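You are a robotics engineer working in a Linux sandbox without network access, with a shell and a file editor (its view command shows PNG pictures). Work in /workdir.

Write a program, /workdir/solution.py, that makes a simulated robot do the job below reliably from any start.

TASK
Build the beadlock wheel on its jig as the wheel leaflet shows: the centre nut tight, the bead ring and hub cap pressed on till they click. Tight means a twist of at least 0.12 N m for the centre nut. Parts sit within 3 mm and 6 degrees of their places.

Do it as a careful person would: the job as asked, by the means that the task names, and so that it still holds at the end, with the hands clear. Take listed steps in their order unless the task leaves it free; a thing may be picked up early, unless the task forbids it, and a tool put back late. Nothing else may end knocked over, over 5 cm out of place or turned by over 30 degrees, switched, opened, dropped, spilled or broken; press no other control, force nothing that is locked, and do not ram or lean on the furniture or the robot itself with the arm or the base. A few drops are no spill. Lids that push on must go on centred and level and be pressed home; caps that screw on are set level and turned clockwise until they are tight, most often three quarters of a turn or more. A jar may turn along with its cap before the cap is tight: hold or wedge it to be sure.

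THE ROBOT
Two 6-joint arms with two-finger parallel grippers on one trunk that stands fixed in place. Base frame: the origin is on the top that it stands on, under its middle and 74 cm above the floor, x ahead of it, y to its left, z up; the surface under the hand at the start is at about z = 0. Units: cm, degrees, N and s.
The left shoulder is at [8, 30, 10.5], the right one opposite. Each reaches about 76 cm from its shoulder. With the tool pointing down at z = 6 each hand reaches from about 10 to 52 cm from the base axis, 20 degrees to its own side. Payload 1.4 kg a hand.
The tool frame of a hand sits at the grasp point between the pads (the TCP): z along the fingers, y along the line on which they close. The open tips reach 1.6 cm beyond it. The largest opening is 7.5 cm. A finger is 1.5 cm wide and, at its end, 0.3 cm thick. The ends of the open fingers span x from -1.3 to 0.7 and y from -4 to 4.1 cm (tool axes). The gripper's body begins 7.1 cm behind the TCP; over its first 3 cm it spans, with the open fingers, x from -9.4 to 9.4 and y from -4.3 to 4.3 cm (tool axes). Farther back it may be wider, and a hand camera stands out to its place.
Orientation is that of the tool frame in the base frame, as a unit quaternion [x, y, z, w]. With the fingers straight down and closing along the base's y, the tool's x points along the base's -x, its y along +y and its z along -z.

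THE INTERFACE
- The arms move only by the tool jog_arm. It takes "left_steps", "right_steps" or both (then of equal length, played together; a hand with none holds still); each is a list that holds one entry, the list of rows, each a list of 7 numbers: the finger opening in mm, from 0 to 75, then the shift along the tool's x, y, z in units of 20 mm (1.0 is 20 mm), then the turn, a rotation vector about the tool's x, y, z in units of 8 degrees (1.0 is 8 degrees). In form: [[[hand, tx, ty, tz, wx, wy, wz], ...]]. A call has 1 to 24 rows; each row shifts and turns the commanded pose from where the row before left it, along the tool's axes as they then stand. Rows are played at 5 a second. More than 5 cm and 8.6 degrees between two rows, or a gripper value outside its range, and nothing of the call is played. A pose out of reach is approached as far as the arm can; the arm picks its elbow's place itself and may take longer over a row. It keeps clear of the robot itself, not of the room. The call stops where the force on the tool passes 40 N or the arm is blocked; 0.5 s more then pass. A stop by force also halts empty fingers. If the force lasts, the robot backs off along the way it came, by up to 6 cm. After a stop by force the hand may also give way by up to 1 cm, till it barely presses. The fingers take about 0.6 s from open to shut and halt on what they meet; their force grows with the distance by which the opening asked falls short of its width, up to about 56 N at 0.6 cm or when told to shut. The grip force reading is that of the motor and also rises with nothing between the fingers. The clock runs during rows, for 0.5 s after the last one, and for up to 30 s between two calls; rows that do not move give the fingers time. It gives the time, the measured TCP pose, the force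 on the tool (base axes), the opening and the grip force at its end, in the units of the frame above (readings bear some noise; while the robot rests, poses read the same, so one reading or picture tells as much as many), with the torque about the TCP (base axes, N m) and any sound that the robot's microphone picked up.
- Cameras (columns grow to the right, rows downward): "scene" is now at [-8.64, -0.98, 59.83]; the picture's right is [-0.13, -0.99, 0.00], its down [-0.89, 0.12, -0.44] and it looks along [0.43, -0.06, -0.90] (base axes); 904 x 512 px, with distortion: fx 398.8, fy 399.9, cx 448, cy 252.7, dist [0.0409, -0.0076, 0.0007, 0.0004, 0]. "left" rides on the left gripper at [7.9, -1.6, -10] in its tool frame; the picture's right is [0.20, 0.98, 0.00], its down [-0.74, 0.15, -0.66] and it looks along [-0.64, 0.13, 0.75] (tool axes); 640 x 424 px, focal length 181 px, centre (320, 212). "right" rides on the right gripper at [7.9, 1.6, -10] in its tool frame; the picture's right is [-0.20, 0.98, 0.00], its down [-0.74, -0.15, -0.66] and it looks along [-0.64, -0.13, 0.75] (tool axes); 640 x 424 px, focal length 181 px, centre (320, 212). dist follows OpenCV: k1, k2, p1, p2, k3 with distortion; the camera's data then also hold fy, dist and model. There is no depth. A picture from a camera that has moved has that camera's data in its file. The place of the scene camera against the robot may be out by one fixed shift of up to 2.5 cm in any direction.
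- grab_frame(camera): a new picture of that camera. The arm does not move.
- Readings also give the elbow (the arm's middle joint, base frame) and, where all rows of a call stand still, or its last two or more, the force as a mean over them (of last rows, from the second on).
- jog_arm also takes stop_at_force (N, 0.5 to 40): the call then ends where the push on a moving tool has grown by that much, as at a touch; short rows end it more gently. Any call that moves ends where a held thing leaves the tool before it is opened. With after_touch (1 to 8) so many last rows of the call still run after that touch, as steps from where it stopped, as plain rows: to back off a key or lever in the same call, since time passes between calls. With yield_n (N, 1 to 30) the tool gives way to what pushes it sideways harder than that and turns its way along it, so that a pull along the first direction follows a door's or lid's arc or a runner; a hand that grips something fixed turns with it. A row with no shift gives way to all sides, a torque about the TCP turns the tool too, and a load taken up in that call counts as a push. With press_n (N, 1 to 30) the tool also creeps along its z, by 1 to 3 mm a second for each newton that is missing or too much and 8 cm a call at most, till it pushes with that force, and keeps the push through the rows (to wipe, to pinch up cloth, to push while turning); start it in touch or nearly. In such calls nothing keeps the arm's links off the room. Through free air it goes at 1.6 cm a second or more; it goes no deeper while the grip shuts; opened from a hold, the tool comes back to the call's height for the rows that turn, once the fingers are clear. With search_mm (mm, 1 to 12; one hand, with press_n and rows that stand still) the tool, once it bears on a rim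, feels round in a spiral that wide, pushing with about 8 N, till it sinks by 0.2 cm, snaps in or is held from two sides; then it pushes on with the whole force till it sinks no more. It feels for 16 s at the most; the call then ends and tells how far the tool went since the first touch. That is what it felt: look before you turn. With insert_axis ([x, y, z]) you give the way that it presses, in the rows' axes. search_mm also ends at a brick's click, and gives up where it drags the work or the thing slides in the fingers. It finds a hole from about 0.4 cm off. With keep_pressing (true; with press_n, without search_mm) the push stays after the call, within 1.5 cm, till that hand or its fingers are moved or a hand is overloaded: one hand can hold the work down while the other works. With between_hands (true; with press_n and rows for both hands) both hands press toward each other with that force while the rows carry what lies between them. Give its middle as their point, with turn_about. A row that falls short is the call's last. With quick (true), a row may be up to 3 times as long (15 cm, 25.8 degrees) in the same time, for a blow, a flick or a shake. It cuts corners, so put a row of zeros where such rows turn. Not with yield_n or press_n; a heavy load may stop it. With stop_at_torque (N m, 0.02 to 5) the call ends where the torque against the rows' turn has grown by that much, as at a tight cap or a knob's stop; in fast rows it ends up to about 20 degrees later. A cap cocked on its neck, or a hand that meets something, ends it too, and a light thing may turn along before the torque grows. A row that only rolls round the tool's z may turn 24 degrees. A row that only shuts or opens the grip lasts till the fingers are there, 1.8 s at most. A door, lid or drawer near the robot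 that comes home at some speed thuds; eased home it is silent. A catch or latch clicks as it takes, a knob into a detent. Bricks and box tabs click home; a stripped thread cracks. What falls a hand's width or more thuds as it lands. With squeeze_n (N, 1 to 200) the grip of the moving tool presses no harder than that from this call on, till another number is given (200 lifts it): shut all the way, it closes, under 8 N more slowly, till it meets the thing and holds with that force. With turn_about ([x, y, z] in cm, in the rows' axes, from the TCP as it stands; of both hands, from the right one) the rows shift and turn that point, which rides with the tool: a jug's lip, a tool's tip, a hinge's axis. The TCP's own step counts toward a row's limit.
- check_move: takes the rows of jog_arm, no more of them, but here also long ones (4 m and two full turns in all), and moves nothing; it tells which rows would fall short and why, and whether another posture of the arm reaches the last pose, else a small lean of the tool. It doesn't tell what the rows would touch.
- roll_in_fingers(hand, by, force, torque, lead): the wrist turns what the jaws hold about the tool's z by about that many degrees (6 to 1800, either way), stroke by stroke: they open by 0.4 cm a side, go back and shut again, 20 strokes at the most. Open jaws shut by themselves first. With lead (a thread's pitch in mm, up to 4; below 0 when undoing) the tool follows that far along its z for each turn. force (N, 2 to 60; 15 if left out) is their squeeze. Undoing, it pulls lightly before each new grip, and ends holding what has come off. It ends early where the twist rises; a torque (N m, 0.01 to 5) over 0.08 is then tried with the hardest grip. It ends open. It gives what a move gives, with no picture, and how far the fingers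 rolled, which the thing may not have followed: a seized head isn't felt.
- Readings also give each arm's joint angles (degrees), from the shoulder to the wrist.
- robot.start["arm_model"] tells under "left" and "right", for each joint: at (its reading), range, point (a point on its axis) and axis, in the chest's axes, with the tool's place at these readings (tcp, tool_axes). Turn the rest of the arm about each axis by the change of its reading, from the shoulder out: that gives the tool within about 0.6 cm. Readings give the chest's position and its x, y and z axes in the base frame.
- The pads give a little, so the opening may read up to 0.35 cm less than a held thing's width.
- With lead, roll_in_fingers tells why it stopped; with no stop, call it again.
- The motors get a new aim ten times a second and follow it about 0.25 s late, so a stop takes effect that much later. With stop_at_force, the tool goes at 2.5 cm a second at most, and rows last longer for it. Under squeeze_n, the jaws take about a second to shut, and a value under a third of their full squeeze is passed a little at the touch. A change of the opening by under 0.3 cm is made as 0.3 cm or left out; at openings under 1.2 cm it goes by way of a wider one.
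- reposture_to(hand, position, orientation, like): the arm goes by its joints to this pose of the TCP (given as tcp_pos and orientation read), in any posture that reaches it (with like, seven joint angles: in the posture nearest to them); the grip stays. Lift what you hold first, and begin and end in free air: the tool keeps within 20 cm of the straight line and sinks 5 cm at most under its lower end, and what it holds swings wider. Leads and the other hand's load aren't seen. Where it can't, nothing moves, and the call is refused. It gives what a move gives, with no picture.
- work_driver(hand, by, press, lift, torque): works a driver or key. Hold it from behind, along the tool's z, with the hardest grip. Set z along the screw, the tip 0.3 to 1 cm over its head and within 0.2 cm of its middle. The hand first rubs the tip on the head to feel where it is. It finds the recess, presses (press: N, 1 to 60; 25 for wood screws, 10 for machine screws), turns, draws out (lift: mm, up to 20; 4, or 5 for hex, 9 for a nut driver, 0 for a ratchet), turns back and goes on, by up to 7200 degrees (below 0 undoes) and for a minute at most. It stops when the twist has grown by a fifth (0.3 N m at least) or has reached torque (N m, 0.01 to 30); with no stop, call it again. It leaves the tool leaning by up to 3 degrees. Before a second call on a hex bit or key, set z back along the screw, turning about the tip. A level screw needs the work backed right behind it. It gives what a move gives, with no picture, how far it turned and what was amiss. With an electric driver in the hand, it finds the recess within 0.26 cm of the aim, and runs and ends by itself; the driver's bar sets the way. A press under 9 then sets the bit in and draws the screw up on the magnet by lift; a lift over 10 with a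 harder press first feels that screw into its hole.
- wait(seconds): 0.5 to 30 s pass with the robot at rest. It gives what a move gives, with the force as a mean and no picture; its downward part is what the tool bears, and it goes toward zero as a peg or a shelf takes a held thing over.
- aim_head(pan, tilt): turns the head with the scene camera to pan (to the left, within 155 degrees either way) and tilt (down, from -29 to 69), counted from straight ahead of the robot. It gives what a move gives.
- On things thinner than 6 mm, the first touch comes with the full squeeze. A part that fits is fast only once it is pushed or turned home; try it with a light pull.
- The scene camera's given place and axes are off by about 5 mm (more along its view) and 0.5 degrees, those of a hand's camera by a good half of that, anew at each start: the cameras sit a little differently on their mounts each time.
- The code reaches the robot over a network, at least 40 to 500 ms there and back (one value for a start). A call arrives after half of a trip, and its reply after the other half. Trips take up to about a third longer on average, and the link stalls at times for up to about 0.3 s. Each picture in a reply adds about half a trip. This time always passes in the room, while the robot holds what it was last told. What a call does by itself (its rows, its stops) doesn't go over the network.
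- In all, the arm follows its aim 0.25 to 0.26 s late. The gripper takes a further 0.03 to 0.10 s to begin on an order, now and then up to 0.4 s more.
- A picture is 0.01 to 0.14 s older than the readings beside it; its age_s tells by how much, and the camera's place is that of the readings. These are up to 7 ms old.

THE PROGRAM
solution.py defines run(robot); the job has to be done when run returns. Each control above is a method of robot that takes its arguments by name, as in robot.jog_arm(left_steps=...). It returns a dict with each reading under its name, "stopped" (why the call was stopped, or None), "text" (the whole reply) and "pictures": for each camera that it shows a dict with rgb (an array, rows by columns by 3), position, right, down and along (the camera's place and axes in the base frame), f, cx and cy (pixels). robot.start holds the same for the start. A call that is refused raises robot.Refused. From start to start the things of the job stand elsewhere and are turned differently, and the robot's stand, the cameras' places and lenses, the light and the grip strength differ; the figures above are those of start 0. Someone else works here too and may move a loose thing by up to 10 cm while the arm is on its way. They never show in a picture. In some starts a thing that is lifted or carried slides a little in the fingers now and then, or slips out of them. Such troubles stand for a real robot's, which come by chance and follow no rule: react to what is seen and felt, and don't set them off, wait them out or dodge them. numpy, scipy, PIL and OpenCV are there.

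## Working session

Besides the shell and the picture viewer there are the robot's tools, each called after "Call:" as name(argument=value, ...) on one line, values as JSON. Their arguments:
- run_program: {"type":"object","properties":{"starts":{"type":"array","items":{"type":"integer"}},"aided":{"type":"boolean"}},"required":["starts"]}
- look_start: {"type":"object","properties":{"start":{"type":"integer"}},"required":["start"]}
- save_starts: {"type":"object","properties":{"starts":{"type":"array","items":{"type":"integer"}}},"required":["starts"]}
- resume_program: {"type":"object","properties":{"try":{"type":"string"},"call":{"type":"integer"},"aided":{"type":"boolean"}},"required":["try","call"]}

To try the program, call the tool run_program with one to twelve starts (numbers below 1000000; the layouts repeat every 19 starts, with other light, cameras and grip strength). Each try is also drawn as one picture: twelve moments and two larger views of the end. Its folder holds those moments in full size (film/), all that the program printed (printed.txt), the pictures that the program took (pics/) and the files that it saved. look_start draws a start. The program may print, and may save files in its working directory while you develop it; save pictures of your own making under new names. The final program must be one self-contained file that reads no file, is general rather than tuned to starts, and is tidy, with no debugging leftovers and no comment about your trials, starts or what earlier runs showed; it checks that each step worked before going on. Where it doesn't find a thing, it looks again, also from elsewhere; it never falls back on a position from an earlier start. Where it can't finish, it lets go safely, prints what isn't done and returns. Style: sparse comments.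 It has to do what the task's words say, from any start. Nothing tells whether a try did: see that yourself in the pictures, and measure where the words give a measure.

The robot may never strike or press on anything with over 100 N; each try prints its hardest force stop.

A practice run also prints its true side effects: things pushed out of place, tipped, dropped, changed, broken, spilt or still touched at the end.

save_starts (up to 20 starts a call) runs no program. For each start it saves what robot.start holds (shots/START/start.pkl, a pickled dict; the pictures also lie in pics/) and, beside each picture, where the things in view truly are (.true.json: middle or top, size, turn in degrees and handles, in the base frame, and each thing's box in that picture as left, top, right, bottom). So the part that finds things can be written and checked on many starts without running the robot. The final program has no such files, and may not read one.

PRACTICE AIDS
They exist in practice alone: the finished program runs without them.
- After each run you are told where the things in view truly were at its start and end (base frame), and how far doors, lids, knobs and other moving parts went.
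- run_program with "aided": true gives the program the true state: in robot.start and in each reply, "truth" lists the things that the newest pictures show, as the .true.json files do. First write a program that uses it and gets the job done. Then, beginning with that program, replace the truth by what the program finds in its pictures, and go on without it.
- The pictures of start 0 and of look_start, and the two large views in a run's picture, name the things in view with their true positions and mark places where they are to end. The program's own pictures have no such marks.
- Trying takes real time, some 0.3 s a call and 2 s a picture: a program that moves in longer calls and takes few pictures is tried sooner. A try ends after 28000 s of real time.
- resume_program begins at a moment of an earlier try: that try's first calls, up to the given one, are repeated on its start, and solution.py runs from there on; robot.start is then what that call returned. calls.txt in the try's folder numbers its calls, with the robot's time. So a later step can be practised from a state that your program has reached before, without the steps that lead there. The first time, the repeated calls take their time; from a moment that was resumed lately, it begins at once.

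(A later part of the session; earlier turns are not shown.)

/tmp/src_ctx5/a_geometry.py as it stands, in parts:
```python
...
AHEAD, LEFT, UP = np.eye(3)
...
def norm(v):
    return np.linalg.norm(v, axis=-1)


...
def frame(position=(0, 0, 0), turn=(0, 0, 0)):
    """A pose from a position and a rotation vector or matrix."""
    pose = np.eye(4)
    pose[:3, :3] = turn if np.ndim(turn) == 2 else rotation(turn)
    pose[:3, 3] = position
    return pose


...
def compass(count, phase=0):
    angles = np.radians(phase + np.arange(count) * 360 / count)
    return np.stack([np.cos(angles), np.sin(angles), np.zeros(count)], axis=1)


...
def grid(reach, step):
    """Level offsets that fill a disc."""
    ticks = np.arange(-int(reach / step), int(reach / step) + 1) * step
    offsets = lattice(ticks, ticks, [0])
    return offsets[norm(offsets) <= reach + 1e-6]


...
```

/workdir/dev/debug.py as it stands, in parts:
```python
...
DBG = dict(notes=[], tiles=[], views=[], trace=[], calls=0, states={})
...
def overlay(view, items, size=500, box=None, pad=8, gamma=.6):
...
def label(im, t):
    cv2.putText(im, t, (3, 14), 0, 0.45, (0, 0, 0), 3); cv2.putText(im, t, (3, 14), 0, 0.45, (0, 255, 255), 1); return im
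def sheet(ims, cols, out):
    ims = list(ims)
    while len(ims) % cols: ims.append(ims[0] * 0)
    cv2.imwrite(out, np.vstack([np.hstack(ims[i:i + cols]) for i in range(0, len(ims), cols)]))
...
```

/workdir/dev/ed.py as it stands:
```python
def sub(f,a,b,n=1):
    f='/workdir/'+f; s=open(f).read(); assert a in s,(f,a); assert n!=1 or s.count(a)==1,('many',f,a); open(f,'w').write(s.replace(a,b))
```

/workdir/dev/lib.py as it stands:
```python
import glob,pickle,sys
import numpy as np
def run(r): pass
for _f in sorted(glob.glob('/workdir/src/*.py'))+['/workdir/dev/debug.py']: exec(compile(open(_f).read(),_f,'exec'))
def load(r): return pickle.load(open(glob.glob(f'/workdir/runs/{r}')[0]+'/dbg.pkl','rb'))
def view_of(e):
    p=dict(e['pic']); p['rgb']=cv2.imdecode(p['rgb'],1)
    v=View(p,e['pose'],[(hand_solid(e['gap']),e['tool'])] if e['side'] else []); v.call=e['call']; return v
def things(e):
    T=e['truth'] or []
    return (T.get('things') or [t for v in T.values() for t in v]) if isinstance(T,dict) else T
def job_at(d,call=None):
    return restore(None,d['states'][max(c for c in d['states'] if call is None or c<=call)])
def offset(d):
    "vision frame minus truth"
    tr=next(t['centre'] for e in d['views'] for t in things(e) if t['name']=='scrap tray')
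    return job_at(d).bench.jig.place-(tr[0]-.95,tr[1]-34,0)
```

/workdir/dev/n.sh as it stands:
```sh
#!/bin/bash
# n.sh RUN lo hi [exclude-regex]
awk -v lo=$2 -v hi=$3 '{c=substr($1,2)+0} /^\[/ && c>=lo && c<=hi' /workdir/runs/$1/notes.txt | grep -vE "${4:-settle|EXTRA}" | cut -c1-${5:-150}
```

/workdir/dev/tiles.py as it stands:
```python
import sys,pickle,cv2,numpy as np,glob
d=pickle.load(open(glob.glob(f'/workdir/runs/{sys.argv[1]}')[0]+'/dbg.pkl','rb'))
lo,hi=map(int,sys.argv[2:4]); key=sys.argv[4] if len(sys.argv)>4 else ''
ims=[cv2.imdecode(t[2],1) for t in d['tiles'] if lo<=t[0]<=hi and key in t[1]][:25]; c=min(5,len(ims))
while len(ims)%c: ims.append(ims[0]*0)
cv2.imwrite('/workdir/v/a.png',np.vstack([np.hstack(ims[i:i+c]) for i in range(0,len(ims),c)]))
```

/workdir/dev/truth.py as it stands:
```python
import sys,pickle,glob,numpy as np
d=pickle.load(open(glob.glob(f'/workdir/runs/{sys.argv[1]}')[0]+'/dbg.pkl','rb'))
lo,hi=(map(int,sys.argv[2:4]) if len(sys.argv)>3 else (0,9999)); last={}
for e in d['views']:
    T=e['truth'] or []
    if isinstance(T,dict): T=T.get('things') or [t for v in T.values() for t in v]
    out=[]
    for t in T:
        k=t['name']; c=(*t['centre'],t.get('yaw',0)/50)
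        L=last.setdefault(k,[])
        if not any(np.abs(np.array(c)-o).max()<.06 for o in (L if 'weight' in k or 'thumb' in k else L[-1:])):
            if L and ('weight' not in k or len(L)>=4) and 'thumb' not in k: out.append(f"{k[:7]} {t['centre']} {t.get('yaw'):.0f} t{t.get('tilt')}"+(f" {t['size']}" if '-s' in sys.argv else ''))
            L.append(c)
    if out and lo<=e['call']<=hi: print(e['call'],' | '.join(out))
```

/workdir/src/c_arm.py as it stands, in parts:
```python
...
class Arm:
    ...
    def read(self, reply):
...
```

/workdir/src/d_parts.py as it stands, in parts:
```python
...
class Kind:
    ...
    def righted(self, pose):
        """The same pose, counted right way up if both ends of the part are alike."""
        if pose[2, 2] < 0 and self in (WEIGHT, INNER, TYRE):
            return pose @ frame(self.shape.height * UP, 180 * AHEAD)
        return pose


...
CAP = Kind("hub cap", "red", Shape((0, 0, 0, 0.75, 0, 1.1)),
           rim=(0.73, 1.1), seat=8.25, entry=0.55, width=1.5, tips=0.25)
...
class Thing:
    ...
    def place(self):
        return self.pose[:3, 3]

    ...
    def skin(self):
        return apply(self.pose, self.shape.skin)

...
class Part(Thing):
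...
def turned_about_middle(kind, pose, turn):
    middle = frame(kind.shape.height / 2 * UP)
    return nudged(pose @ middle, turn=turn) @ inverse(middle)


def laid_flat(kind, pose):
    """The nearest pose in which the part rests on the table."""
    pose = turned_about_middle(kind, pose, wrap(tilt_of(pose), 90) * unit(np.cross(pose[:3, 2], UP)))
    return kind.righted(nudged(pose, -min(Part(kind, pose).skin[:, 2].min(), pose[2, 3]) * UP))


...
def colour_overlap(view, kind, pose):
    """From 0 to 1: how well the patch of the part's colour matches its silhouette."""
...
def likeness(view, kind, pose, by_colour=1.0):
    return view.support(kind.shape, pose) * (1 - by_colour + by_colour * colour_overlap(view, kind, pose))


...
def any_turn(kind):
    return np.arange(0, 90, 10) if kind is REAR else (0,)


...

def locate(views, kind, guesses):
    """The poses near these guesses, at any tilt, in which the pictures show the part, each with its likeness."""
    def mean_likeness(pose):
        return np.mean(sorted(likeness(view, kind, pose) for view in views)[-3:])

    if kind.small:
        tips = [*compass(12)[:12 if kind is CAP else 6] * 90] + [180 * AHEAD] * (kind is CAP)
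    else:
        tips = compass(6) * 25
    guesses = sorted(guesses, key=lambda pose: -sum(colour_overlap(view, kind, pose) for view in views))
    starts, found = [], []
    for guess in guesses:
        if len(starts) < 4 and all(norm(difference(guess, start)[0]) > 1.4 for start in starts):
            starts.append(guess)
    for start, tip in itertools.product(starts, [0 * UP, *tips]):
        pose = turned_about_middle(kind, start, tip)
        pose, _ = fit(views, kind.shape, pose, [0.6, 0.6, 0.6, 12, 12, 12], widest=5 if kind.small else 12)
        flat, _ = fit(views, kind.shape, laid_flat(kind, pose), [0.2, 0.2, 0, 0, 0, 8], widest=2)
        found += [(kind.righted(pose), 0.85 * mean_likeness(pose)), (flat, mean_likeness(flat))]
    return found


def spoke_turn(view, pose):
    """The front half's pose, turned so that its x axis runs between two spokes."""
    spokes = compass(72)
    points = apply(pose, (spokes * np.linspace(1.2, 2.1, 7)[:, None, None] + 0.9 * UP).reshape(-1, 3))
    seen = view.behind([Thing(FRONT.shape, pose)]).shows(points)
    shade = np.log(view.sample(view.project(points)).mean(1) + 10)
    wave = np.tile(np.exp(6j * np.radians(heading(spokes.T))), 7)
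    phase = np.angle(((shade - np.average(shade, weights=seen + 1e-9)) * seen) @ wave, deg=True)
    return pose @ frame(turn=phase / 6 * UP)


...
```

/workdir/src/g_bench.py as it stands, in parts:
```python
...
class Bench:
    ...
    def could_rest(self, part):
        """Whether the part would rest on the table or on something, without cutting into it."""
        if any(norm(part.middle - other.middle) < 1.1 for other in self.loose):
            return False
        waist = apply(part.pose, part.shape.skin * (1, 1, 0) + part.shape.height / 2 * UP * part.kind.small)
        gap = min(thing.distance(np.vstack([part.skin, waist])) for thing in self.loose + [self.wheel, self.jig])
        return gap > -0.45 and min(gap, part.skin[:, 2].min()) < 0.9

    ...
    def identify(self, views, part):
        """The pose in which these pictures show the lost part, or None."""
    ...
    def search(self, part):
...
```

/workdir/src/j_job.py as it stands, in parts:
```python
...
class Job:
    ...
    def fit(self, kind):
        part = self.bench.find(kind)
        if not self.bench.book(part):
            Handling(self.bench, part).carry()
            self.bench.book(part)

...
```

Call:
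run_program(starts=[4,6,12,14,15,16], aided=true)

```text
start 4: the program ran to its end; ended at 1347 s after 716 calls; force stops 0; side effects: none; picture: runs/033_start4/film.png
truly, at the start (base frame, cm): rear rim half middle [16.8, -18.3, 3.3], turned -143.0 degrees; brass weight middle [36.7, -10.8, 1.1], turned 14.0 degrees; brass weight middle [41.0, -13.5, 1.1], turned -80.0 degrees; brass weight middle [29.3, 7.8, 1.1], turned -10.0 degrees; brass weight middle [22.4, 8.5, 1.1], turned -174.0 degrees; inner ring middle [4.7, 10.9, 1.3], turned -80.0 degrees; crawler tyre middle [39.0, 4.3, 2.0], turned -173.0 degrees; front rim half middle [22.3, -31.4, 1.0], turned 86.0 degrees; bead ring middle [33.7, 20.1, 0.5], turned 139.0 degrees; centre nut middle [29.6, -17.8, 0.5], turned 65.0 degrees; hub cap middle [32.4, -13.6, 0.6], turned 43.0 degrees; thumb nut middle [37.2, 31.9, 0.6], turned -90.0 degrees; thumb nut middle [37.2, 36.9, 0.6], turned -90.0 degrees; scrap tray middle [25.2, 32.9, 1.1], turned -90.0 degrees; gearbox cover middle [36.7, 47.4, 1.7], turned -90.0 degrees; gearbox leaflet middle [58.1, 48.4, 13.3], turned -90.0 degrees
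truly, at the end (base frame, cm): crawler tyre middle [24.3, -1.0, 4.5], turned -158.0 degrees; front rim half middle [24.2, -1.1, 6.1], turned 65.0 degrees; bead ring middle [24.2, -1.1, 6.9], turned 80.0 degrees; centre nut middle [24.2, -1.1, 7.6], turned -11.0 degrees; hub cap middle [24.2, -1.1, 8.8], turned 103.0 degrees; scrap tray middle [25.2, 32.9, 1.1], turned -90.0 degrees; thumb nut middle [37.2, 31.9, 0.6], turned -90.0 degrees; thumb nut middle [37.2, 36.9, 0.6], turned -90.0 degrees; gearbox cover middle [36.7, 47.4, 1.7], turned -90.0 degrees; gearbox leaflet middle [58.1, 48.4, 13.3], turned -90.0 degrees; output gear middle [32.2, 65.4, 0.9], turned -90.0 degrees; wheel leaflet middle [57.3, -5.9, 13.3], turned -90.0 degrees
Trouble: TESTDROP brass weight [23.86  0.21 13.34].
Trouble: TESTDROP tyre [32.6   4.55 15.16].
Trouble: the tyre slid in the fingers.
Trouble: the tyre is not where it was.
Trouble: TESTDROP bead ring [23.73 -0.51 12.41].
Trouble: the hub cap slid in the fingers.
Trouble: the hub cap slid in the fingers.
Trouble: the hub cap slid in the fingers.
The wheel is built.
calls 716 pics 113 cpu 130

start 6: the program ran to its end; ended at 583 s after 1000 calls; force stops 0; side effects: none; picture: runs/033_start6/film.png
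truly, at the start (base frame, cm): rear rim half middle [18.5, 16.5, 3.3], turned 40.0 degrees; brass weight middle [31.4, -1.3, 1.1], turned -33.0 degrees; brass weight middle [19.6, -8.9, 1.1], turned 163.0 degrees; brass weight middle [13.5, -13.0, 1.1], turned -103.0 degrees; brass weight middle [6.1, -15.3, 1.1], turned -5.0 degrees; inner ring middle [37.9, 24.4, 1.3], turned -14.0 degrees; crawler tyre middle [35.9, 12.6, 2.0], turned 91.0 degrees; front rim half middle [41.4, -1.5, 1.0], turned 3.0 degrees; bead ring middle [33.9, -16.1, 0.5], turned -107.0 degrees; centre nut middle [19.5, 8.7, 0.5], turned 55.0 degrees; hub cap middle [14.3, -1.0, 0.6], turned -112.0 degrees; thumb nut middle [37.2, 31.9, 0.6], turned -90.0 degrees; thumb nut middle [37.2, 36.9, 0.6], turned -90.0 degrees; scrap tray middle [25.2, 32.9, 1.1], turned -90.0 degrees; gearbox cover middle [36.7, 47.4, 1.7], turned -90.0 degrees; gearbox leaflet middle [58.1, 48.4, 13.3], turned -90.0 degrees
truly, at the end (base frame, cm): rear rim half middle [24.2, -1.1, 5.5], turned -1.0 degrees; brass weight middle [23.1, 0.0, 4.0], turned -49.0 degrees; brass weight middle [19.6, -8.9, 1.1], turned 163.0 degrees; brass weight middle [25.2, -0.1, 4.0], turned -61.0 degrees; brass weight middle [6.1, -15.3, 1.1], turned -5.0 degrees; inner ring middle [37.9, 24.4, 1.3], turned -14.0 degrees; crawler tyre middle [35.9, 12.6, 2.0], turned 91.0 degrees; front rim half middle [41.4, -1.5, 1.0], turned 3.0 degrees; bead ring middle [33.9, -16.1, 0.5], turned -107.0 degrees; centre nut middle [19.0, 9.0, 0.5], turned 55.0 degrees; hub cap middle [14.3, -1.0, 0.6], turned -112.0 degrees; scrap tray middle [25.2, 32.9, 1.1], turned -90.0 degrees; thumb nut middle [37.2, 31.9, 0.6], turned -90.0 degrees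; thumb nut middle [37.2, 36.9, 0.6], turned -90.0 degrees; gearbox cover middle [36.7, 47.4, 1.7], turned -90.0 degrees; gearbox leaflet middle [58.1, 48.4, 13.3], turned -90.0 degrees
Trouble: TESTDROP brass weight [25.65  0.6  13.31].
Trouble: right hand out of reach, approached as far as the arm can.
Trouble: right hand out of reach, approached as far as the arm can.
Trouble: right hand out of reach, approached as far as the arm can.
Trouble: right hand out of reach, approached as far as the arm can.
Trouble: right hand out of reach, approached as far as the arm can.
Trouble: right hand out of reach, approached as far as the arm can.
Trouble: right hand out of reach, approached as far as the arm can.
Trouble: right hand out of reach, approached as far as the arm can.
Trouble: right hand out of reach, approached as far as the arm can.
Not done: fit the brass weight, fit the inner ring, fit the tyre, fit the front rim half, fit the bead ring, press the bead ring home, fit the centre nut, tighten the centre nut, fit the hub cap, press the hub cap home.
calls 1000 pics 45 cpu 75

start 12: the program ran to its end; ended at 207 s after 79 calls; force stops 0; side effects: none; picture: runs/033_start12/film.png
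truly, at the start (base frame, cm): rear rim half middle [17.2, -18.3, 3.3], turned 27.0 degrees; brass weight middle [18.9, -25.8, 1.1], turned -71.0 degrees; brass weight middle [27.4, -26.7, 1.1], turned 169.0 degrees; brass weight middle [42.0, -3.9, 1.1], turned -126.0 degrees; brass weight middle [47.8, -17.7, 1.1], turned -126.0 degrees; inner ring middle [18.9, 13.0, 1.3], turned 108.0 degrees; crawler tyre middle [39.4, 12.8, 2.0], turned 46.0 degrees; front rim half middle [16.1, 0.2, 1.0], turned 161.0 degrees; bead ring middle [29.9, -20.6, 0.5], turned -155.0 degrees; centre nut middle [26.6, 8.1, 0.5], turned 136.0 degrees; hub cap middle [33.8, -34.0, 0.6], turned -155.0 degrees; thumb nut middle [42.2, 31.9, 0.6], turned -90.0 degrees; thumb nut middle [42.2, 26.9, 0.6], turned -90.0 degrees; scrap tray middle [30.2, 27.9, 1.1], turned -90.0 degrees; gearbox cover middle [41.7, 42.4, 1.7], turned -90.0 degrees; gearbox leaflet middle [63.1, 43.4, 13.3], turned -90.0 degrees
truly, at the end (base frame, cm): rear rim half middle [21.3, -14.6, 3.3], turned 49.0 degrees; brass weight middle [18.9, -25.8, 1.1], turned -71.0 degrees; brass weight middle [27.4, -26.7, 1.1], turned 169.0 degrees; brass weight middle [42.0, -3.9, 1.1], turned -126.0 degrees; brass weight middle [47.8, -17.7, 1.1], turned -126.0 degrees; inner ring middle [18.9, 13.0, 1.3], turned 108.0 degrees; crawler tyre middle [39.4, 12.8, 2.0], turned 46.0 degrees; front rim half middle [16.1, 0.2, 1.0], turned 161.0 degrees; bead ring middle [29.9, -20.6, 0.5], turned -155.0 degrees; centre nut middle [26.6, 8.1, 0.5], turned 136.0 degrees; hub cap middle [33.8, -34.0, 0.6], turned -155.0 degrees; scrap tray middle [30.2, 27.9, 1.1], turned -90.0 degrees; thumb nut middle [42.2, 31.9, 0.6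], turned -90.0 degrees; thumb nut middle [42.2, 26.9, 0.6], turned -90.0 degrees; gearbox cover middle [41.7, 42.4, 1.7], turned -90.0 degrees; output gear middle [37.2, 60.4, 0.9], turned -90.0 degrees
Trouble: TESTDROP rear rim half [ 25.43 -12.15   6.07].
Trouble: no hand can take hold of the rear rim half.
Trouble: no hand can take hold of the rear rim half.
Trouble: no hand can take hold of the rear rim half.
Trouble: no hand can take hold of the rear rim half.
Trouble: no hand can take hold of the rear rim half.
Trouble: no hand can take hold of the rear rim half.
Trouble: no hand can take hold of the rear rim half.
Trouble: no hand can take hold of the rear rim half.
Not done: fit the rear rim half, fit the brass weight, fit the inner ring, fit the tyre, fit the front rim half, fit the bead ring, press the bead ring home, fit the centre nut, tighten the centre nut, fit the hub cap, press the hub cap home.
calls 79 pics 28 cpu 43

start 14: the program ran to its end; ended at 400 s after 116 calls; force stops 0; side effects: none; picture: runs/033_start14/film.png
truly, at the start (base frame, cm): rear rim half middle [11.3, 2.1, 3.3], turned -174.0 degrees; brass weight middle [34.8, -17.6, 1.1], turned -71.0 degrees; brass weight middle [31.2, -14.5, 1.1], turned -101.0 degrees; brass weight middle [41.4, -22.9, 1.1], turned -59.0 degrees; brass weight middle [38.9, -15.1, 1.1], turned -173.0 degrees; inner ring middle [24.1, -8.8, 1.3], turned 134.0 degrees; crawler tyre middle [40.3, 19.4, 2.0], turned -80.0 degrees; front rim half middle [37.6, 6.8, 1.0], turned 69.0 degrees; bead ring middle [39.8, -6.3, 0.5], turned 57.0 degrees; centre nut middle [32.6, -6.4, 0.5], turned -13.0 degrees; hub cap middle [34.9, -22.5, 0.6], turned 61.0 degrees; thumb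 nut middle [42.2, 36.9, 0.6], turned -90.0 degrees; thumb nut middle [42.2, 41.9, 0.6], turned -90.0 degrees; scrap tray middle [30.2, 37.9, 1.1], turned -90.0 degrees; gearbox cover middle [41.7, 52.4, 1.7], turned -90.0 degrees; gearbox leaflet middle [63.1, 53.4, 13.3], turned -90.0 degrees
truly, at the end (base frame, cm): rear rim half middle [15.8, 3.0, 3.3], turned -175.0 degrees; brass weight middle [34.8, -17.6, 1.1], turned -71.0 degrees; brass weight middle [31.2, -14.5, 1.1], turned -101.0 degrees; brass weight middle [41.4, -22.9, 1.1], turned -59.0 degrees; brass weight middle [38.9, -15.1, 1.1], turned -173.0 degrees; inner ring middle [24.1, -8.8, 1.3], turned 134.0 degrees; crawler tyre middle [40.3, 19.4, 2.0], turned -80.0 degrees; front rim half middle [37.6, 6.8, 1.0], turned 69.0 degrees; bead ring middle [39.8, -6.3, 0.5], turned 57.0 degrees; centre nut middle [32.6, -6.4, 0.5], turned -13.0 degrees; hub cap middle [34.9, -22.5, 0.6], turned 61.0 degrees; scrap tray middle [30.2, 37.9, 1.1], turned -90.0 degrees; thumb nut middle [42.2, 36.9, 0.6], turned -90.0 degrees; thumb nut middle [42.2, 41.9, 0.6], turned -90.0 degrees; gearbox cover middle [41.7, 52.4, 1.7], turned -90.0 degrees
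Trouble: TESTDROP rear rim half [19.75  2.53  5.13].
Trouble: the rear rim half is not where it was.
Trouble: no hand can take hold of the rear rim half.
Trouble: no hand can take hold of the rear rim half.
Trouble: no hand can take hold of the rear rim half.
Trouble: no hand can take hold of the rear rim half.
Trouble: no hand can take hold of the rear rim half.
Trouble: no hand can take hold of the rear rim half.
Trouble: no hand can take hold of the rear rim half.
Not done: fit the rear rim half, fit the brass weight, fit the inner ring, fit the tyre, fit the front rim half, fit the bead ring, press the bead ring home, fit the centre nut, tighten the centre nut, fit the hub cap, press the hub cap home.
calls 116 pics 42 cpu 111

start 15: the program ran to its end; ended at 645 s after 179 calls; force stops 0; side effects: none; picture: runs/033_start15/film.png
truly, at the start (base frame, cm): rear rim half middle [20.2, -3.9, 3.3], turned -29.0 degrees; brass weight middle [18.7, 2.9, 1.1], turned 109.0 degrees; brass weight middle [39.6, -18.5, 1.1], turned 157.0 degrees; brass weight middle [21.5, 7.5, 1.1], turned -178.0 degrees; brass weight middle [29.6, -18.4, 1.1], turned -3.0 degrees; inner ring middle [38.8, -5.4, 1.3], turned 171.0 degrees; crawler tyre middle [39.9, 22.1, 2.0], turned 91.0 degrees; front rim half middle [42.4, 10.6, 1.0], turned 85.0 degrees; bead ring middle [47.2, -9.4, 0.5], turned -3.0 degrees; centre nut middle [32.8, -4.8, 0.5], turned 152.0 degrees; hub cap middle [40.0, 0.1, 0.6], turned 90.0 degrees; thumb nut middle [42.2, 36.9, 0.6], turned -90.0 degrees; scrap tray middle [30.2, 37.9, 1.1], turned -90.0 degrees; thumb nut middle [42.2, 41.9, 0.6], turned -90.0 degrees; gearbox cover middle [41.7, 52.4, 1.7], turned -90.0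 degrees; gearbox leaflet middle [63.1, 53.4, 13.3], turned -90.0 degrees
truly, at the end (base frame, cm): rear rim half middle [22.7, 0.1, 3.8], turned 54.0 degrees; brass weight middle [18.7, 2.9, 1.1], turned 109.0 degrees; brass weight middle [39.6, -18.5, 1.1], turned 157.0 degrees; brass weight middle [21.5, 7.5, 1.1], turned -178.0 degrees; brass weight middle [29.6, -18.4, 1.1], turned -3.0 degrees; inner ring middle [38.8, -5.4, 1.3], turned 171.0 degrees; crawler tyre middle [39.9, 22.1, 2.0], turned 91.0 degrees; front rim half middle [42.4, 10.6, 1.0], turned 85.0 degrees; bead ring middle [47.2, -9.4, 0.5], turned -3.0 degrees; centre nut middle [32.8, -4.8, 0.5], turned 152.0 degrees; hub cap middle [40.0, 0.1, 0.6], turned 90.0 degrees; scrap tray middle [30.2, 37.9, 1.1], turned -90.0 degrees; thumb nut middle [42.2, 36.9, 0.6], turned -90.0 degrees; thumb nut middle [42.2, 41.9, 0.6], turned -90.0 degrees; gearbox cover middle [41.7, 52.4, 1.7], turned -90.0 degrees
Trouble: TESTDROP rear rim half [27.49  1.04  5.85].
Trouble: the rear rim half is not where it was.
Trouble: the rear rim half is not where it was.
Trouble: the rear rim half is not where it was.
Trouble: no hand can take hold of the rear rim half.
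Trouble: no hand can take hold of the rear rim half.
Trouble: no hand can take hold of the rear rim half.
Trouble: no hand can take hold of the rear rim half.
Trouble: no hand can take hold of the rear rim half.
Not done: fit the rear rim half, fit the brass weight, fit the inner ring, fit the tyre, fit the front rim half, fit the bead ring, press the bead ring home, fit the centre nut, tighten the centre nut, fit the hub cap, press the hub cap home.
calls 179 pics 75 cpu 269

start 16: the program ran to its end; ended at 359 s after 113 calls; force stops 0; side effects: none; picture: runs/033_start16/film.png
truly, at the start (base frame, cm): rear rim half middle [27.4, 16.2, 3.3], turned -40.0 degrees; brass weight middle [35.4, -4.1, 1.1], turned -40.0 degrees; brass weight middle [30.9, -3.2, 1.1], turned 119.0 degrees; brass weight middle [44.8, -5.2, 1.1], turned -3.0 degrees; brass weight middle [16.3, 7.9, 1.1], turned -1.0 degrees; inner ring middle [14.5, 22.8, 1.3], turned -150.0 degrees; crawler tyre middle [40.4, 17.6, 2.0], turned -179.0 degrees; front rim half middle [10.1, 1.4, 1.0], turned -138.0 degrees; bead ring middle [24.0, -7.6, 0.5], turned 69.0 degrees; centre nut middle [28.5, -14.5, 0.5], turned -74.0 degrees; hub cap middle [11.1, 14.8, 0.6], turned 89.0 degrees; thumb nut middle [37.2, 36.9, 0.6], turned -90.0 degrees; thumb nut middle [37.2, 41.9, 0.6], turned -90.0 degrees; scrap tray middle [25.2, 37.9, 1.1], turned -90.0 degrees; gearbox cover middle [36.7, 52.4, 1.7], turned -90.0 degrees; gearbox leaflet middle [58.1, 53.4, 13.3], turned -90.0 degrees
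truly, at the end (base frame, cm): rear rim half middle [26.5, 12.1, 3.3], turned -45.0 degrees; brass weight middle [35.4, -4.1, 1.1], turned -40.0 degrees; brass weight middle [30.9, -3.2, 1.1], turned 119.0 degrees; brass weight middle [44.8, -5.2, 1.1], turned -3.0 degrees; brass weight middle [16.3, 7.9, 1.1], turned -1.0 degrees; inner ring middle [14.5, 22.8, 1.3], turned -150.0 degrees; crawler tyre middle [40.4, 17.6, 2.0], turned -179.0 degrees; front rim half middle [10.1, 1.4, 1.0], turned -138.0 degrees; bead ring middle [24.0, -7.6, 0.5], turned 69.0 degrees; centre nut middle [28.5, -14.5, 0.5], turned -74.0 degrees; hub cap middle [11.1, 14.8, 0.6], turned 89.0 degrees; scrap tray middle [25.2, 37.9, 1.1], turned -90.0 degrees; thumb nut middle [37.2, 36.9, 0.6], turned -90.0 degrees; thumb nut middle [37.2, 41.9, 0.6], turned -90.0 degrees; gearbox cover middle [36.7, 52.4, 1.7], turned -90.0 degrees; gearbox leaflet middle [58.1, 53.4, 13.3], turned -90.0 degrees
Trouble: TESTDROP rear rim half [26.65  9.24  6.23].
Trouble: the rear rim half is not where it was.
Trouble: the rear rim half is not where it was.
Trouble: no hand can take hold of the rear rim half.
Trouble: no hand can take hold of the rear rim half.
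Trouble: no hand can take hold of the rear rim half.
Trouble: no hand can take hold of the rear rim half.
Trouble: no hand can take hold of the rear rim half.
Trouble: no hand can take hold of the rear rim half.
Not done: fit the rear rim half, fit the brass weight, fit the inner ring, fit the tyre, fit the front rim half, fit the bead ring, press the bead ring home, fit the centre nut, tighten the centre nut, fit the hub cap, press the hub cap home.
calls 113 pics 43 cpu 107
```

```bash
cd /workdir/dev; for s in 12 14 15 16; do echo == $s; grep -E "located|track rear" ../runs/033_start$s/notes.txt | head -5 | cut -c1-110; python3 truth.py 033_start$s | tail -1; done; cat > t.py <<'E'
from lib import *
ims=[]
for s in (12,14,15,16):
    d=load(f'033_start{s}'); ims+=[cv2.imdecode(t[2],1) for t in d['tiles'] if t[1]=='located'][:4]
sheet(ims,4,'/workdir/v/a.png')
E
python3 t.py
```

```text
== 12
[51]   track rear rim half [ 0.33 -0.2   0.  ] [ 0.    0.   -1.64] 0.39 0.39 18
[77]   located rear rim half [57.54 -1.54  0.63] 29.74 0.33 False True
70 rear ri [21.3, -14.6, 3.3] 49 t0
== 14
[52]   track rear rim half [-0.09  0.04  0.  ] [ 0.    0.   -1.02] 0.35 0.35 18
[79]   located rear rim half [ 53.46 -14.99   2.72] 28.74 0.23 False True
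[83]   track rear rim half [-0.71 -0.36  0.  ] [33.34 -4.3  60.58] 0.03 0.03 22
[93]   located rear rim half [ 52.92 -15.02   3.79] 38.03 0.12 False True
[103]   located rear rim half [53.14  2.98  3.76] 33.68 0.12 False True
72 rear ri [15.8, 3.0, 3.3] -175 t0
== 15
[50]   track rear rim half [ 0.1  -0.04  0.  ] [0.   0.   0.78] 0.34 0.34 17
[77]   located rear rim half [23.16  0.05  5.09] 7.73 0.12 False True
[87]   located rear rim half [53.35 17.89  4.91] 26.87 0.19 False True
[91]   track rear rim half [-0.63 -0.19  0.  ] [29.   12.6  62.02] 0.03 0.03 17
[99]   located rear rim half [54.07 -5.36  3.72] 34.59 0.17 False True
71 rear ri [22.7, 0.1, 3.8] 54 t10
== 16
[50]   track rear rim half [0.17 0.04 0.  ] [ 0.   0.  -0.4] 0.40 0.40 17
[74]   located rear rim half [47.46 -0.99  3.09] 29.09 0.31 False True
[78]   track rear rim half [ 0.81 -0.21  0.  ] [14.56  1.1  28.2 ] 0.09 0.09 18
[86]   located rear rim half [49.56  8.17  2.9 ] 33.63 0.15 False True
[98]   located rear rim half [47.93  0.06  3.91] 27.70 0.23 False True
100 wheel l [59.3, 2.6, 13.3] -90 t0
```

View /workdir/v/a.png

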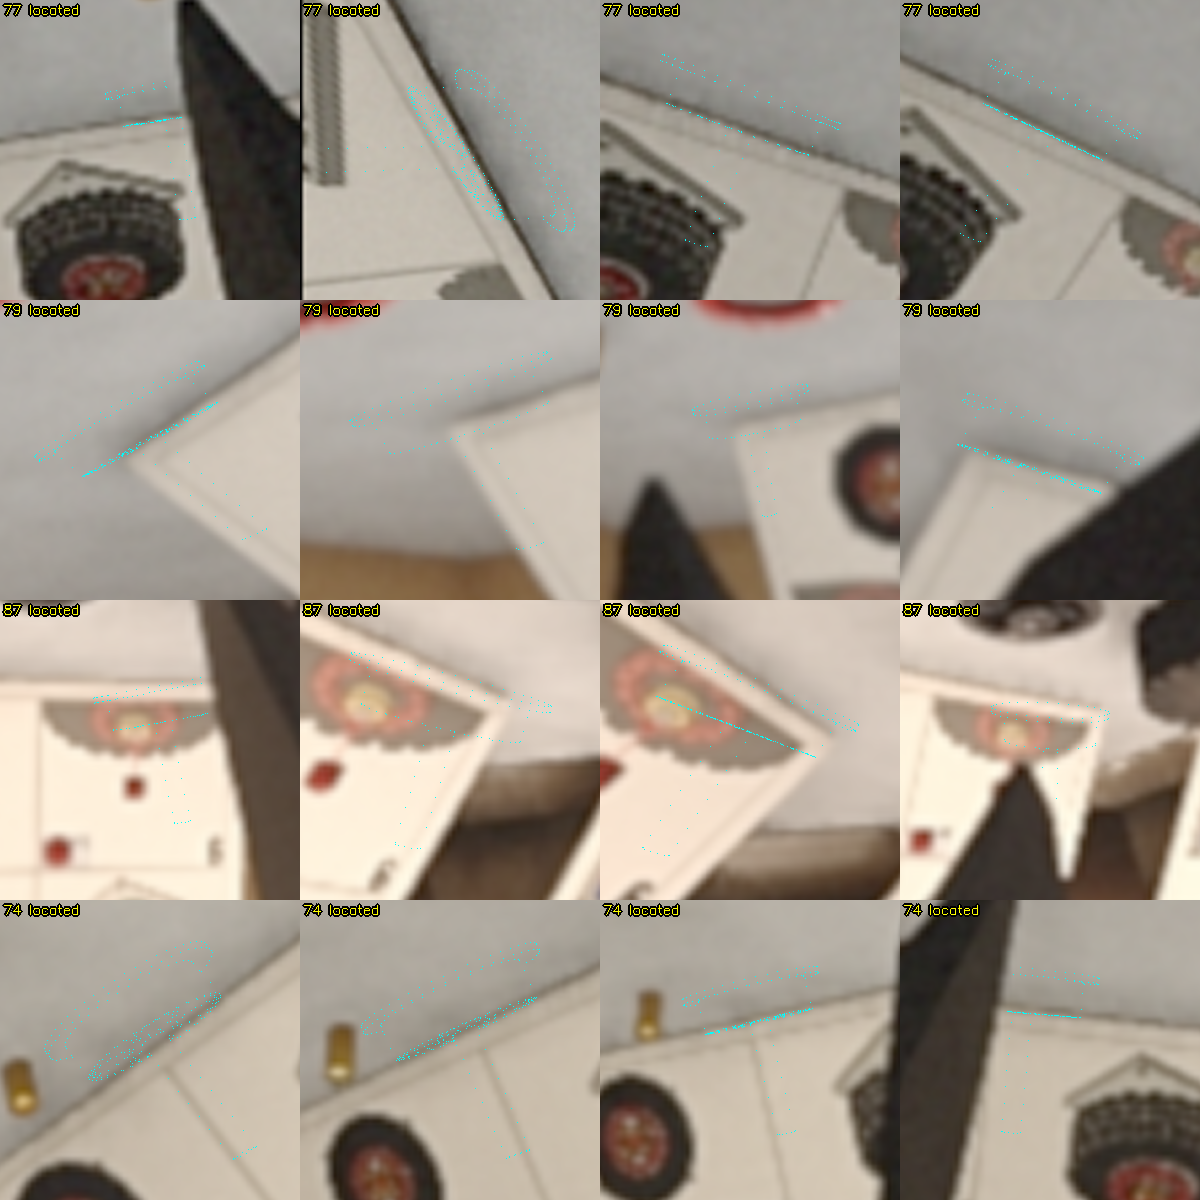

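```bash
cd /workdir/dev; cat > ident.py <<'E'
"re-run identify offline: ident.py PATTERN [kind] [max sets]"
from lib import *
NM={'tyre':'crawler tyre'}; ims=[]
for r in sorted(glob.glob(f'/workdir/runs/{sys.argv[1]}/dbg.pkl')):
    r=r.split('/')[-2]; d=load(r); n=0
    calls=sorted({int(l[1:l.index(']')]) for l in d['notes'] if ' located ' in l or ' looked ' in l})
    for c in calls:
        b=job_at(d,c-1).bench; part=next((t for t in b.room.things if getattr(t,'lost',0)),None)
        if part is None or (len(sys.argv)>2 and not re.search(sys.argv[2],part.kind.name)): continue
        if len(sys.argv)>3 and (n:=n+1)>int(sys.argv[3]): break
        b.room.things.remove(part); E=[e for e in d['views'] if e['call']<=c][-4:]; V=[view_of(e) for e in E]; k=part.kind
        ts=[t for e in E for t in things(e) if t['name']==NM.get(k.name,k.name)]; off=offset(d)
        ts=[t for t in ts if all(norm(t['centre']+off-p.middle)>1 for p in b.loose+b.wheel.on_top if p.kind is k)]
        t0=time.time(); p=b.identify(V,part)
        print(r[-7:],c,'truth',*([(np.array(ts[-1]['centre'])+off).round(1),ts[-1]['tilt']] if ts else ['?']),'OK ' if p is not None else 'no ',DBG['notes'][-1][14:],round(time.time()-t0))
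        if p is not None: ims+=[label(overlay(v,[(k.shape,p)],250),f'{r} {c}') for v in V]
if ims: sheet(ims[:32],8,'/workdir/v/a.png')
E
cat > t.py <<'E'
from ed import sub
s=open('/workdir/src/d_parts.py').read()
a=s.index('def locate('); b=s.index('def spoke_turn')
s=s[:a]+'''def spaced(poses, gap):
    kept = []
    for pose in poses:
        if all(norm(pose[:3, 3] - other[:3, 3]) > gap for other in kept):
            kept.append(pose)
    return kept


def locate(views, kind, guesses):
    """The poses near these guesses, at any tilt, in which the pictures show the part, each with its likeness."""
    def promise(pose):
        return sum(colour_overlap(view, kind, pose) * (0.1 + view.search(kind.shape, pose, grid(0.6, 0.12))[1])
                   for view in views)

    def mean_likeness(pose):
        return np.mean(sorted(likeness(view, kind, pose) for view in views)[-3:])

    if kind.small:
        tips = [*compass(12)[:12 if kind is CAP else 6] * 90] + [180 * AHEAD] * (kind is CAP)
    else:
        tips = compass(6) * 25
    found = []
    for start in spaced(sorted(spaced(guesses, 0.4), key=promise, reverse=True), 1.4)[:4]:
        for tip in (0 * UP, *tips):
            pose = turned_about_middle(kind, start, tip)
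            pose, _ = fit(views, kind.shape, pose, [0.6, 0.6, 0.6, 12, 12, 12], widest=5 if kind.small else 12)
            pose = max((pose @ frame(turn=turn * UP) for turn in any_turn(kind)), key=mean_likeness)
            flat, _ = fit(views, kind.shape, laid_flat(kind, pose), [0.2, 0.2, 0, 0, 0, 8], widest=2)
            found += [(kind.righted(pose), 0.85 * mean_likeness(pose)), (flat, mean_likeness(flat))]
    return found


'''+s[b:]
open('/workdir/src/d_parts.py','w').write(s)
sub('src/g_bench.py','''        if any(norm(part.middle - other.middle) < 1.1 for other in self.loose):''','''        if part.place[0] > self.jig.place[0] + 23 or any(norm(part.middle - other.middle) < 1.1 for other in self.loose):''')
sub('src/g_bench.py','''        return gap > -0.45 and min(gap, part.skin[:, 2].min()) < 0.9''','''        lies_flat = norm(part.skin - Part(part.kind, laid_flat(part.kind, part.pose)).skin).max() < 0.9
        return min(gap, part.skin[:, 2].min()) > -0.45 and (lies_flat or gap < 0.9)''')
E
python3 t.py; python3 ident.py '033_*' . 4
```

```text
start12 77 truth [ 22.1 -14.6   3.3] 0 OK  rear rim half [ 22.25 -14.56   3.3 ] 0.00 0.34 False True 28
start14 79 truth [15.9  3.3  3.3] 0 OK  rear rim half [15.96  3.04  3.3 ] 0.00 0.40 False True 30
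start14 93 truth [15.9  3.3  3.3] 0 no  rear rim half [46.44 21.45  6.61] 21.24 0.12 False False 39
start14 103 truth [15.9  3.3  3.3] 0 no  rear rim half [49.19 18.78  3.3 ] 0.00 0.05 False True 36
start14 113 truth [15.9  3.3  3.3] 0 OK  rear rim half [15.96  3.2   3.3 ] 0.00 0.34 False True 32
start15 77 truth [23.3 -0.4  3.8] 10 OK  rear rim half [23.45 -0.38  3.72] 8.53 0.32 False True 31
start15 87 truth [23.3 -0.4  3.8] 10 OK  rear rim half [23.45 -0.2   3.61] 8.41 0.34 False True 34
start15 99 truth [23.3 -0.4  3.8] 10 no  rear rim half [45.27 -4.17  5.97] 13.39 0.14 False True 35
start15 109 truth [23.3 -0.4  3.8] 10 OK  rear rim half [47.48 -9.3   3.3 ] 0.00 0.20 False True 47
start16 74 truth [26.7 11.8  3.3] 0 OK  rear rim half [26.87 11.97  3.3 ] 0.00 0.28 False True 27
start16 86 truth [26.7 11.8  3.3] 0 OK  rear rim half [26.88 11.88  3.3 ] 0.00 0.27 False True 55
start16 98 truth [26.7 11.8  3.3] 0 OK  rear rim half [26.8 11.8  3.3] 0.00 0.38 False True 30
start16 111 truth [26.7 11.8  3.3] 0 OK  rear rim half [26.84 11.95  3.3 ] 0.00 0.26 False True 55
_start4 96 truth [ 28.7 -11.    0.6] 90 OK  brass weight [ 29.   -10.91   0.6 ] 90.00 0.37 False True 6
_start4 282 truth [34.1  2.2  2. ] 0 OK  tyre [34.24  2.36  2.  ] 0.00 0.39 False True 19
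_start4 321 truth [ 12.1 -15.2   2. ] 0 OK  tyre [ 12.36 -15.27   2.  ] 0.00 0.38 False True 19
_start4 412 truth [23.6 -0.5  7.2] 9 OK  bead ring [23.65 -0.5   7.51] 15.08 0.37 False True 16
_start6 102 truth [34.6  4.4  0.6] 90 OK  brass weight [34.52  4.6   0.54] 89.84 0.33 False True 7
```

```bash
cd /workdir/dev; ./n.sh 033_start4 282 322 'settle|EXTRA|check' 130; python3 truth.py 033_start4 282 322; ./n.sh 033_start4 560 716 'settle|EXTRA|check|====|track|plan|press|twist' 110;  python3 truth.py 033_start4 560 720 | tr '\n' ';'; python3 tiles.py 033_start4 560 720 grip
```

```text
[282]   located tyre [34.24  2.36  2.  ] 0.00 0.39 False True
[282] plan tyre right True 0.94 pitch 0.00 [41. 45. 59. 73. 88.  8.]
[286]   track hub cap [ 0.09 -0.13  0.  ] [0. 0. 0.] 0.66 0.66 19
[286]   track tyre [-0.09 -0.19  0.  ] [0. 0. 0.] 0.38 0.38 19
[286] plan tyre right True 0.43 pitch 0.00 [41. 45. 60. 73. 88.  8.]
[294] gripped 3.42 21.80 [1.25 0.54 1.96]
[295]   grip [ 0.1 -0.2  0.3] [ 0.1 -0.4 -0.2] 0.40 3.42
[298]   grip [1.9 0.4 1.6] [-0.1  2.3 -0.1] 0.31 3.40
[298] TROUBLE the tyre slid in the fingers
[302] RESYNC [ 0.07 -0.27 -0.85 -2.37  0.52 -0.23] [-0.7  1.5  1.2]
[304] put down [ 10.99 -16.96   0.  ] 0.28 0.00 [ 5.65 11.89  3.27] [2.3 3.4 4.3]
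[309] ===== again
[309] plan tyre right True 1.03 pitch 0.00 [ 71. -14. 135.  57.  88. -57.]
[310] RESYNC [ 0.09  0.14  0.54  2.21 -0.82  0.29] [ 0.1 -0.1  0.6]
[312]   track centre nut [-0.04  0.2   0.  ] [0. 0. 0.] 0.44 0.44 20
[312]   track tyre [0.7 0.3 0. ] [0. 0. 0.] 0.03 0.03 19
[312] TROUBLE the tyre is not where it was
[312] ===== again
[321]   located tyre [ 12.36 -15.27   2.  ] 0.00 0.38 False True
295 crawler [35.5, 2.0, 2.0] -179 t0
298 crawler [24.2, -1.0, 7.4] -161 t3
312 crawler [13.4, -15.3, 2.0] -85 t0
[567]   stroke 1835.11 [-1.3  1.5 -1.3] 0.02 1.96
[575]   stroke 2064.73 [-1.1  1.6  0.8] 0.03 1.96
[582] STOP stopped in row 23 (right hand): the torque grew by the amount asked; the commanded pose is now the 
[582]   stroke 2198.70 [ 0.4  1.1 -0.4] -0.05 1.94
[621] gripped 1.40 21.70 [-0.68 -0.04  0.85]
[622]   grip [-0.1  0.1  0. ] [-0.  -0.9 -0. ] 0.23 1.40
[625]   grip [-0.3 -0.  -0.6] [-0.   2.8 -0. ] 0.13 1.39
[625]   wheel [-0.61 -0.24  0.29] 3.09 0.52
[630]   grip [ 7.7 -0.2  5. ] [ 0.  -0.3 -0. ] 0.12 1.39
[630] TROUBLE the hub cap slid in the fingers
[634] put down [ 30.99 -16.96   0.  ] 1.76 0.00 [0.86 0.02 0.33] [0.1 0.5 3.5]
[646] gripped 1.39 22.00 [-0.57 -0.06  0.4 ]
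[647]   grip [-0.1  0.   0. ] [-0.  -1.1  0. ] 0.47 1.39
[650]   grip [8.8 0.  6.1] [0.  1.5 0. ] 0.18 1.39
[650] TROUBLE the hub cap slid in the fingers
[654] put down [ 30.99 -16.96   0.  ] 1.09 0.00 [ 0.7   0.1  -0.66] [ 0.3 -0.6  1.3]
[666] gripped 1.39 21.10 [0.1  1.15 0.33]
[667]   grip [-0.3 -0.2  0. ] [ 0.  -0.4  0. ] 0.09 1.39
[670]   grip [ 7.7 -0.1  4.8] [0. 1. 0.] 0.15 1.39
[670] TROUBLE the hub cap slid in the fingers
[674] put down [ 30.99 -16.96   0.  ] 0.08 0.00 [ 0.01  0.98 -0.62] [ 0.2 -0.7  3.7]
[685] gripped 1.40 22.00 [ 0.83 -0.26 -0.01]
[686]   grip [-0.2 -0.1  0. ] [-0.  -1.2  0. ] 0.55 1.40
[690]   grip [-0.1 -0.2  0. ] [ 0.1 -2.   0. ] 0.22 1.39
[690]   wheel [-0.57 -0.17  0.32] 3.09 0.53
[692]   work 0 1.06 -> [-0.2 -0.  -0.2] [0.7 0.6 3.5] 1.39
[693]   work 0 -0.02 -> [ 0.   0.2 -0.7] [0.8 0.1 2.8] 1.39
[699] seated hub cap [-0.2 -0.3 -0.3] [ 0.2 -1.   0. ] 0.49 0.43
[701]   wheel [-0.75 -0.12  0.43] 3.09 0.48
617 inner r [24.2, -1.1, 3.8] -93 t0 | bead ri [24.2, -1.1, 6.9] 80 t0 | centre  [24.2, -1.1, 7.6] -11 t0;625 hub cap [24.4, -0.9, 10.0] 61 t0;630 hub cap [24.2, -1.2, 9.8] 60 t2;641 hub cap [32.0, -17.2, 0.6] 37 t0;650 hub cap [24.4, -1.1, 10.0] 91 t1;661 hub cap [32.0, -17.1, 0.6] 67 t0;667 hub cap [32.1, -17.2, 0.6] 68 t0;670 hub cap [24.3, -1.1, 9.8] 46 t0;681 hub cap [32.0, -17.0, 0.6] 23 t0;686 hub cap [32.0, -17.1, 0.6] 23 t0;690 hub cap [24.3, -1.1, 10.0] 103 t1;699 hub cap [24.2, -1.1, 8.9] 103 t0;716 hub cap [24.2, -1.1, 8.8] 103 t0;
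```

```bash
cd /workdir/dev; ./n.sh 033_start6 165 380 'settle|check' 330 | head -20; grep -c check ../runs/033_start6/notes.txt; ./n.sh 033_start6 165 265 'settle' 400 | grep check | sed 's/short by [0-9.]* cm and [0-9.]* degrees//; s/^[^ ]* *//' | cut -c1-200 | sort | uniq -c
```

```text
[166]   work 0 1.40 -> [1.  0.1 2.7] [-1.7 -0.5  0.1] 1.09
[167]   work 0 0.27 -> [ 0.4  0.2 -0.4] [0.5 0.5 3.9] 1.09
[173] seated brass weight [-0.2 -0.3 -0. ] [0.4 0.2 0. ] 0.22 0.16
[173] ===== fit the brass weight
[261] plan brass weight right True 7.41 pitch 39.00 [ 48.  15. 132.  70.  68.  33.]
[262] EXTRA jog_arm {'right hand out of reach, approached as far as the arm can': "row 14 (row 14: the arm would meet the robot's body; short by 1.1 cm and 2.0 degrees)"}
[262] STOP right hand out of reach, approached as far as the arm can [  9.14 -13.86   5.54] [ 0.9  0.7 -0.3] [ 0.04 -0.02  0.01] 7.50
[262] TROUBLE right hand out of reach, approached as far as the arm can
[262] ===== again
[353] plan brass weight right True 6.91 pitch 39.00 [ 48.  15. 132.  70.  68.  33.]
[354] EXTRA jog_arm {'right hand out of reach, approached as far as the arm can': "row 2 (row 2: the arm would meet the robot's body; short by 1.1 cm and 3.0 degrees)"}
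[354] STOP right hand out of reach, approached as far as the arm can [  9.14 -13.85   5.54] [ 0.   0.5 -0.4] [ 0.   -0.01 -0.02] 7.50
[354] TROUBLE right hand out of reach, approached as far as the arm can
[354] ===== again
825
      1 check every row is in reach
      1 check left hand would fall short: row 1, 2 (row 1: the arm would meet the other arm; ; another posture of the arm reaches the last pose)
     33 check left hand would fall short: row 1, 2 (row 1: the arm would meet the other arm; ; no clear posture reaches the last pose from here)
      1 check left hand would fall short: row 1, 2 (row 1: the arm would meet the other arm; ; no clear posture reaches the last pose from here; it does with the tool turned by [-13
      1 check left hand would fall short: row 1, 2 (row 1: the arm would meet the other arm; ; no clear posture reaches the last pose from here; it does with the tool turned by [-15
      1 check left hand would fall short: row 1, 2 (row 1: the arm would meet the other arm; ; no clear posture reaches the last pose from here; it does with the tool turned by [-18
      1 check left hand would fall short: row 1, 2 (row 1: the arm would meet the other arm; ; no clear posture reaches the last pose from here; it does with the tool turned by [-4.
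      1 check left hand would fall short: row 1, 2 (row 1: the arm would meet the other arm; ; no clear posture reaches the last pose from here; it does with the tool turned by [-6.0,
      1 check left hand would fall short: row 1, 2 (row 1: the arm would meet the other arm; ; no clear posture reaches the last pose from here; it does with the tool turned by [-7.
      1 check left hand would fall short: row 1, 2 (row 1: the arm would meet the other arm; ; no clear posture reaches the last pose from here; it does with the tool turned by [-8.
     10 check right hand would fall short: row 1, 2 (row 1: the arm would meet the robot's body; ; no clear posture reaches the last pose from here)
     37 check right hand would fall short: row 2 (row 2: the arm would meet the robot's body; ; no clear posture reaches the last pose from here)
      1 check right hand would fall short: row 2 (row 2: the arm would meet the robot's body; ; no clear posture reaches the last pose from here; it does with the tool turned by [-20.
      1 check right hand would fall short: row 2 (row 2: the arm would meet the robot's body; ; no clear posture reaches the last pose from here; it does with the tool turned by [-21.
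```

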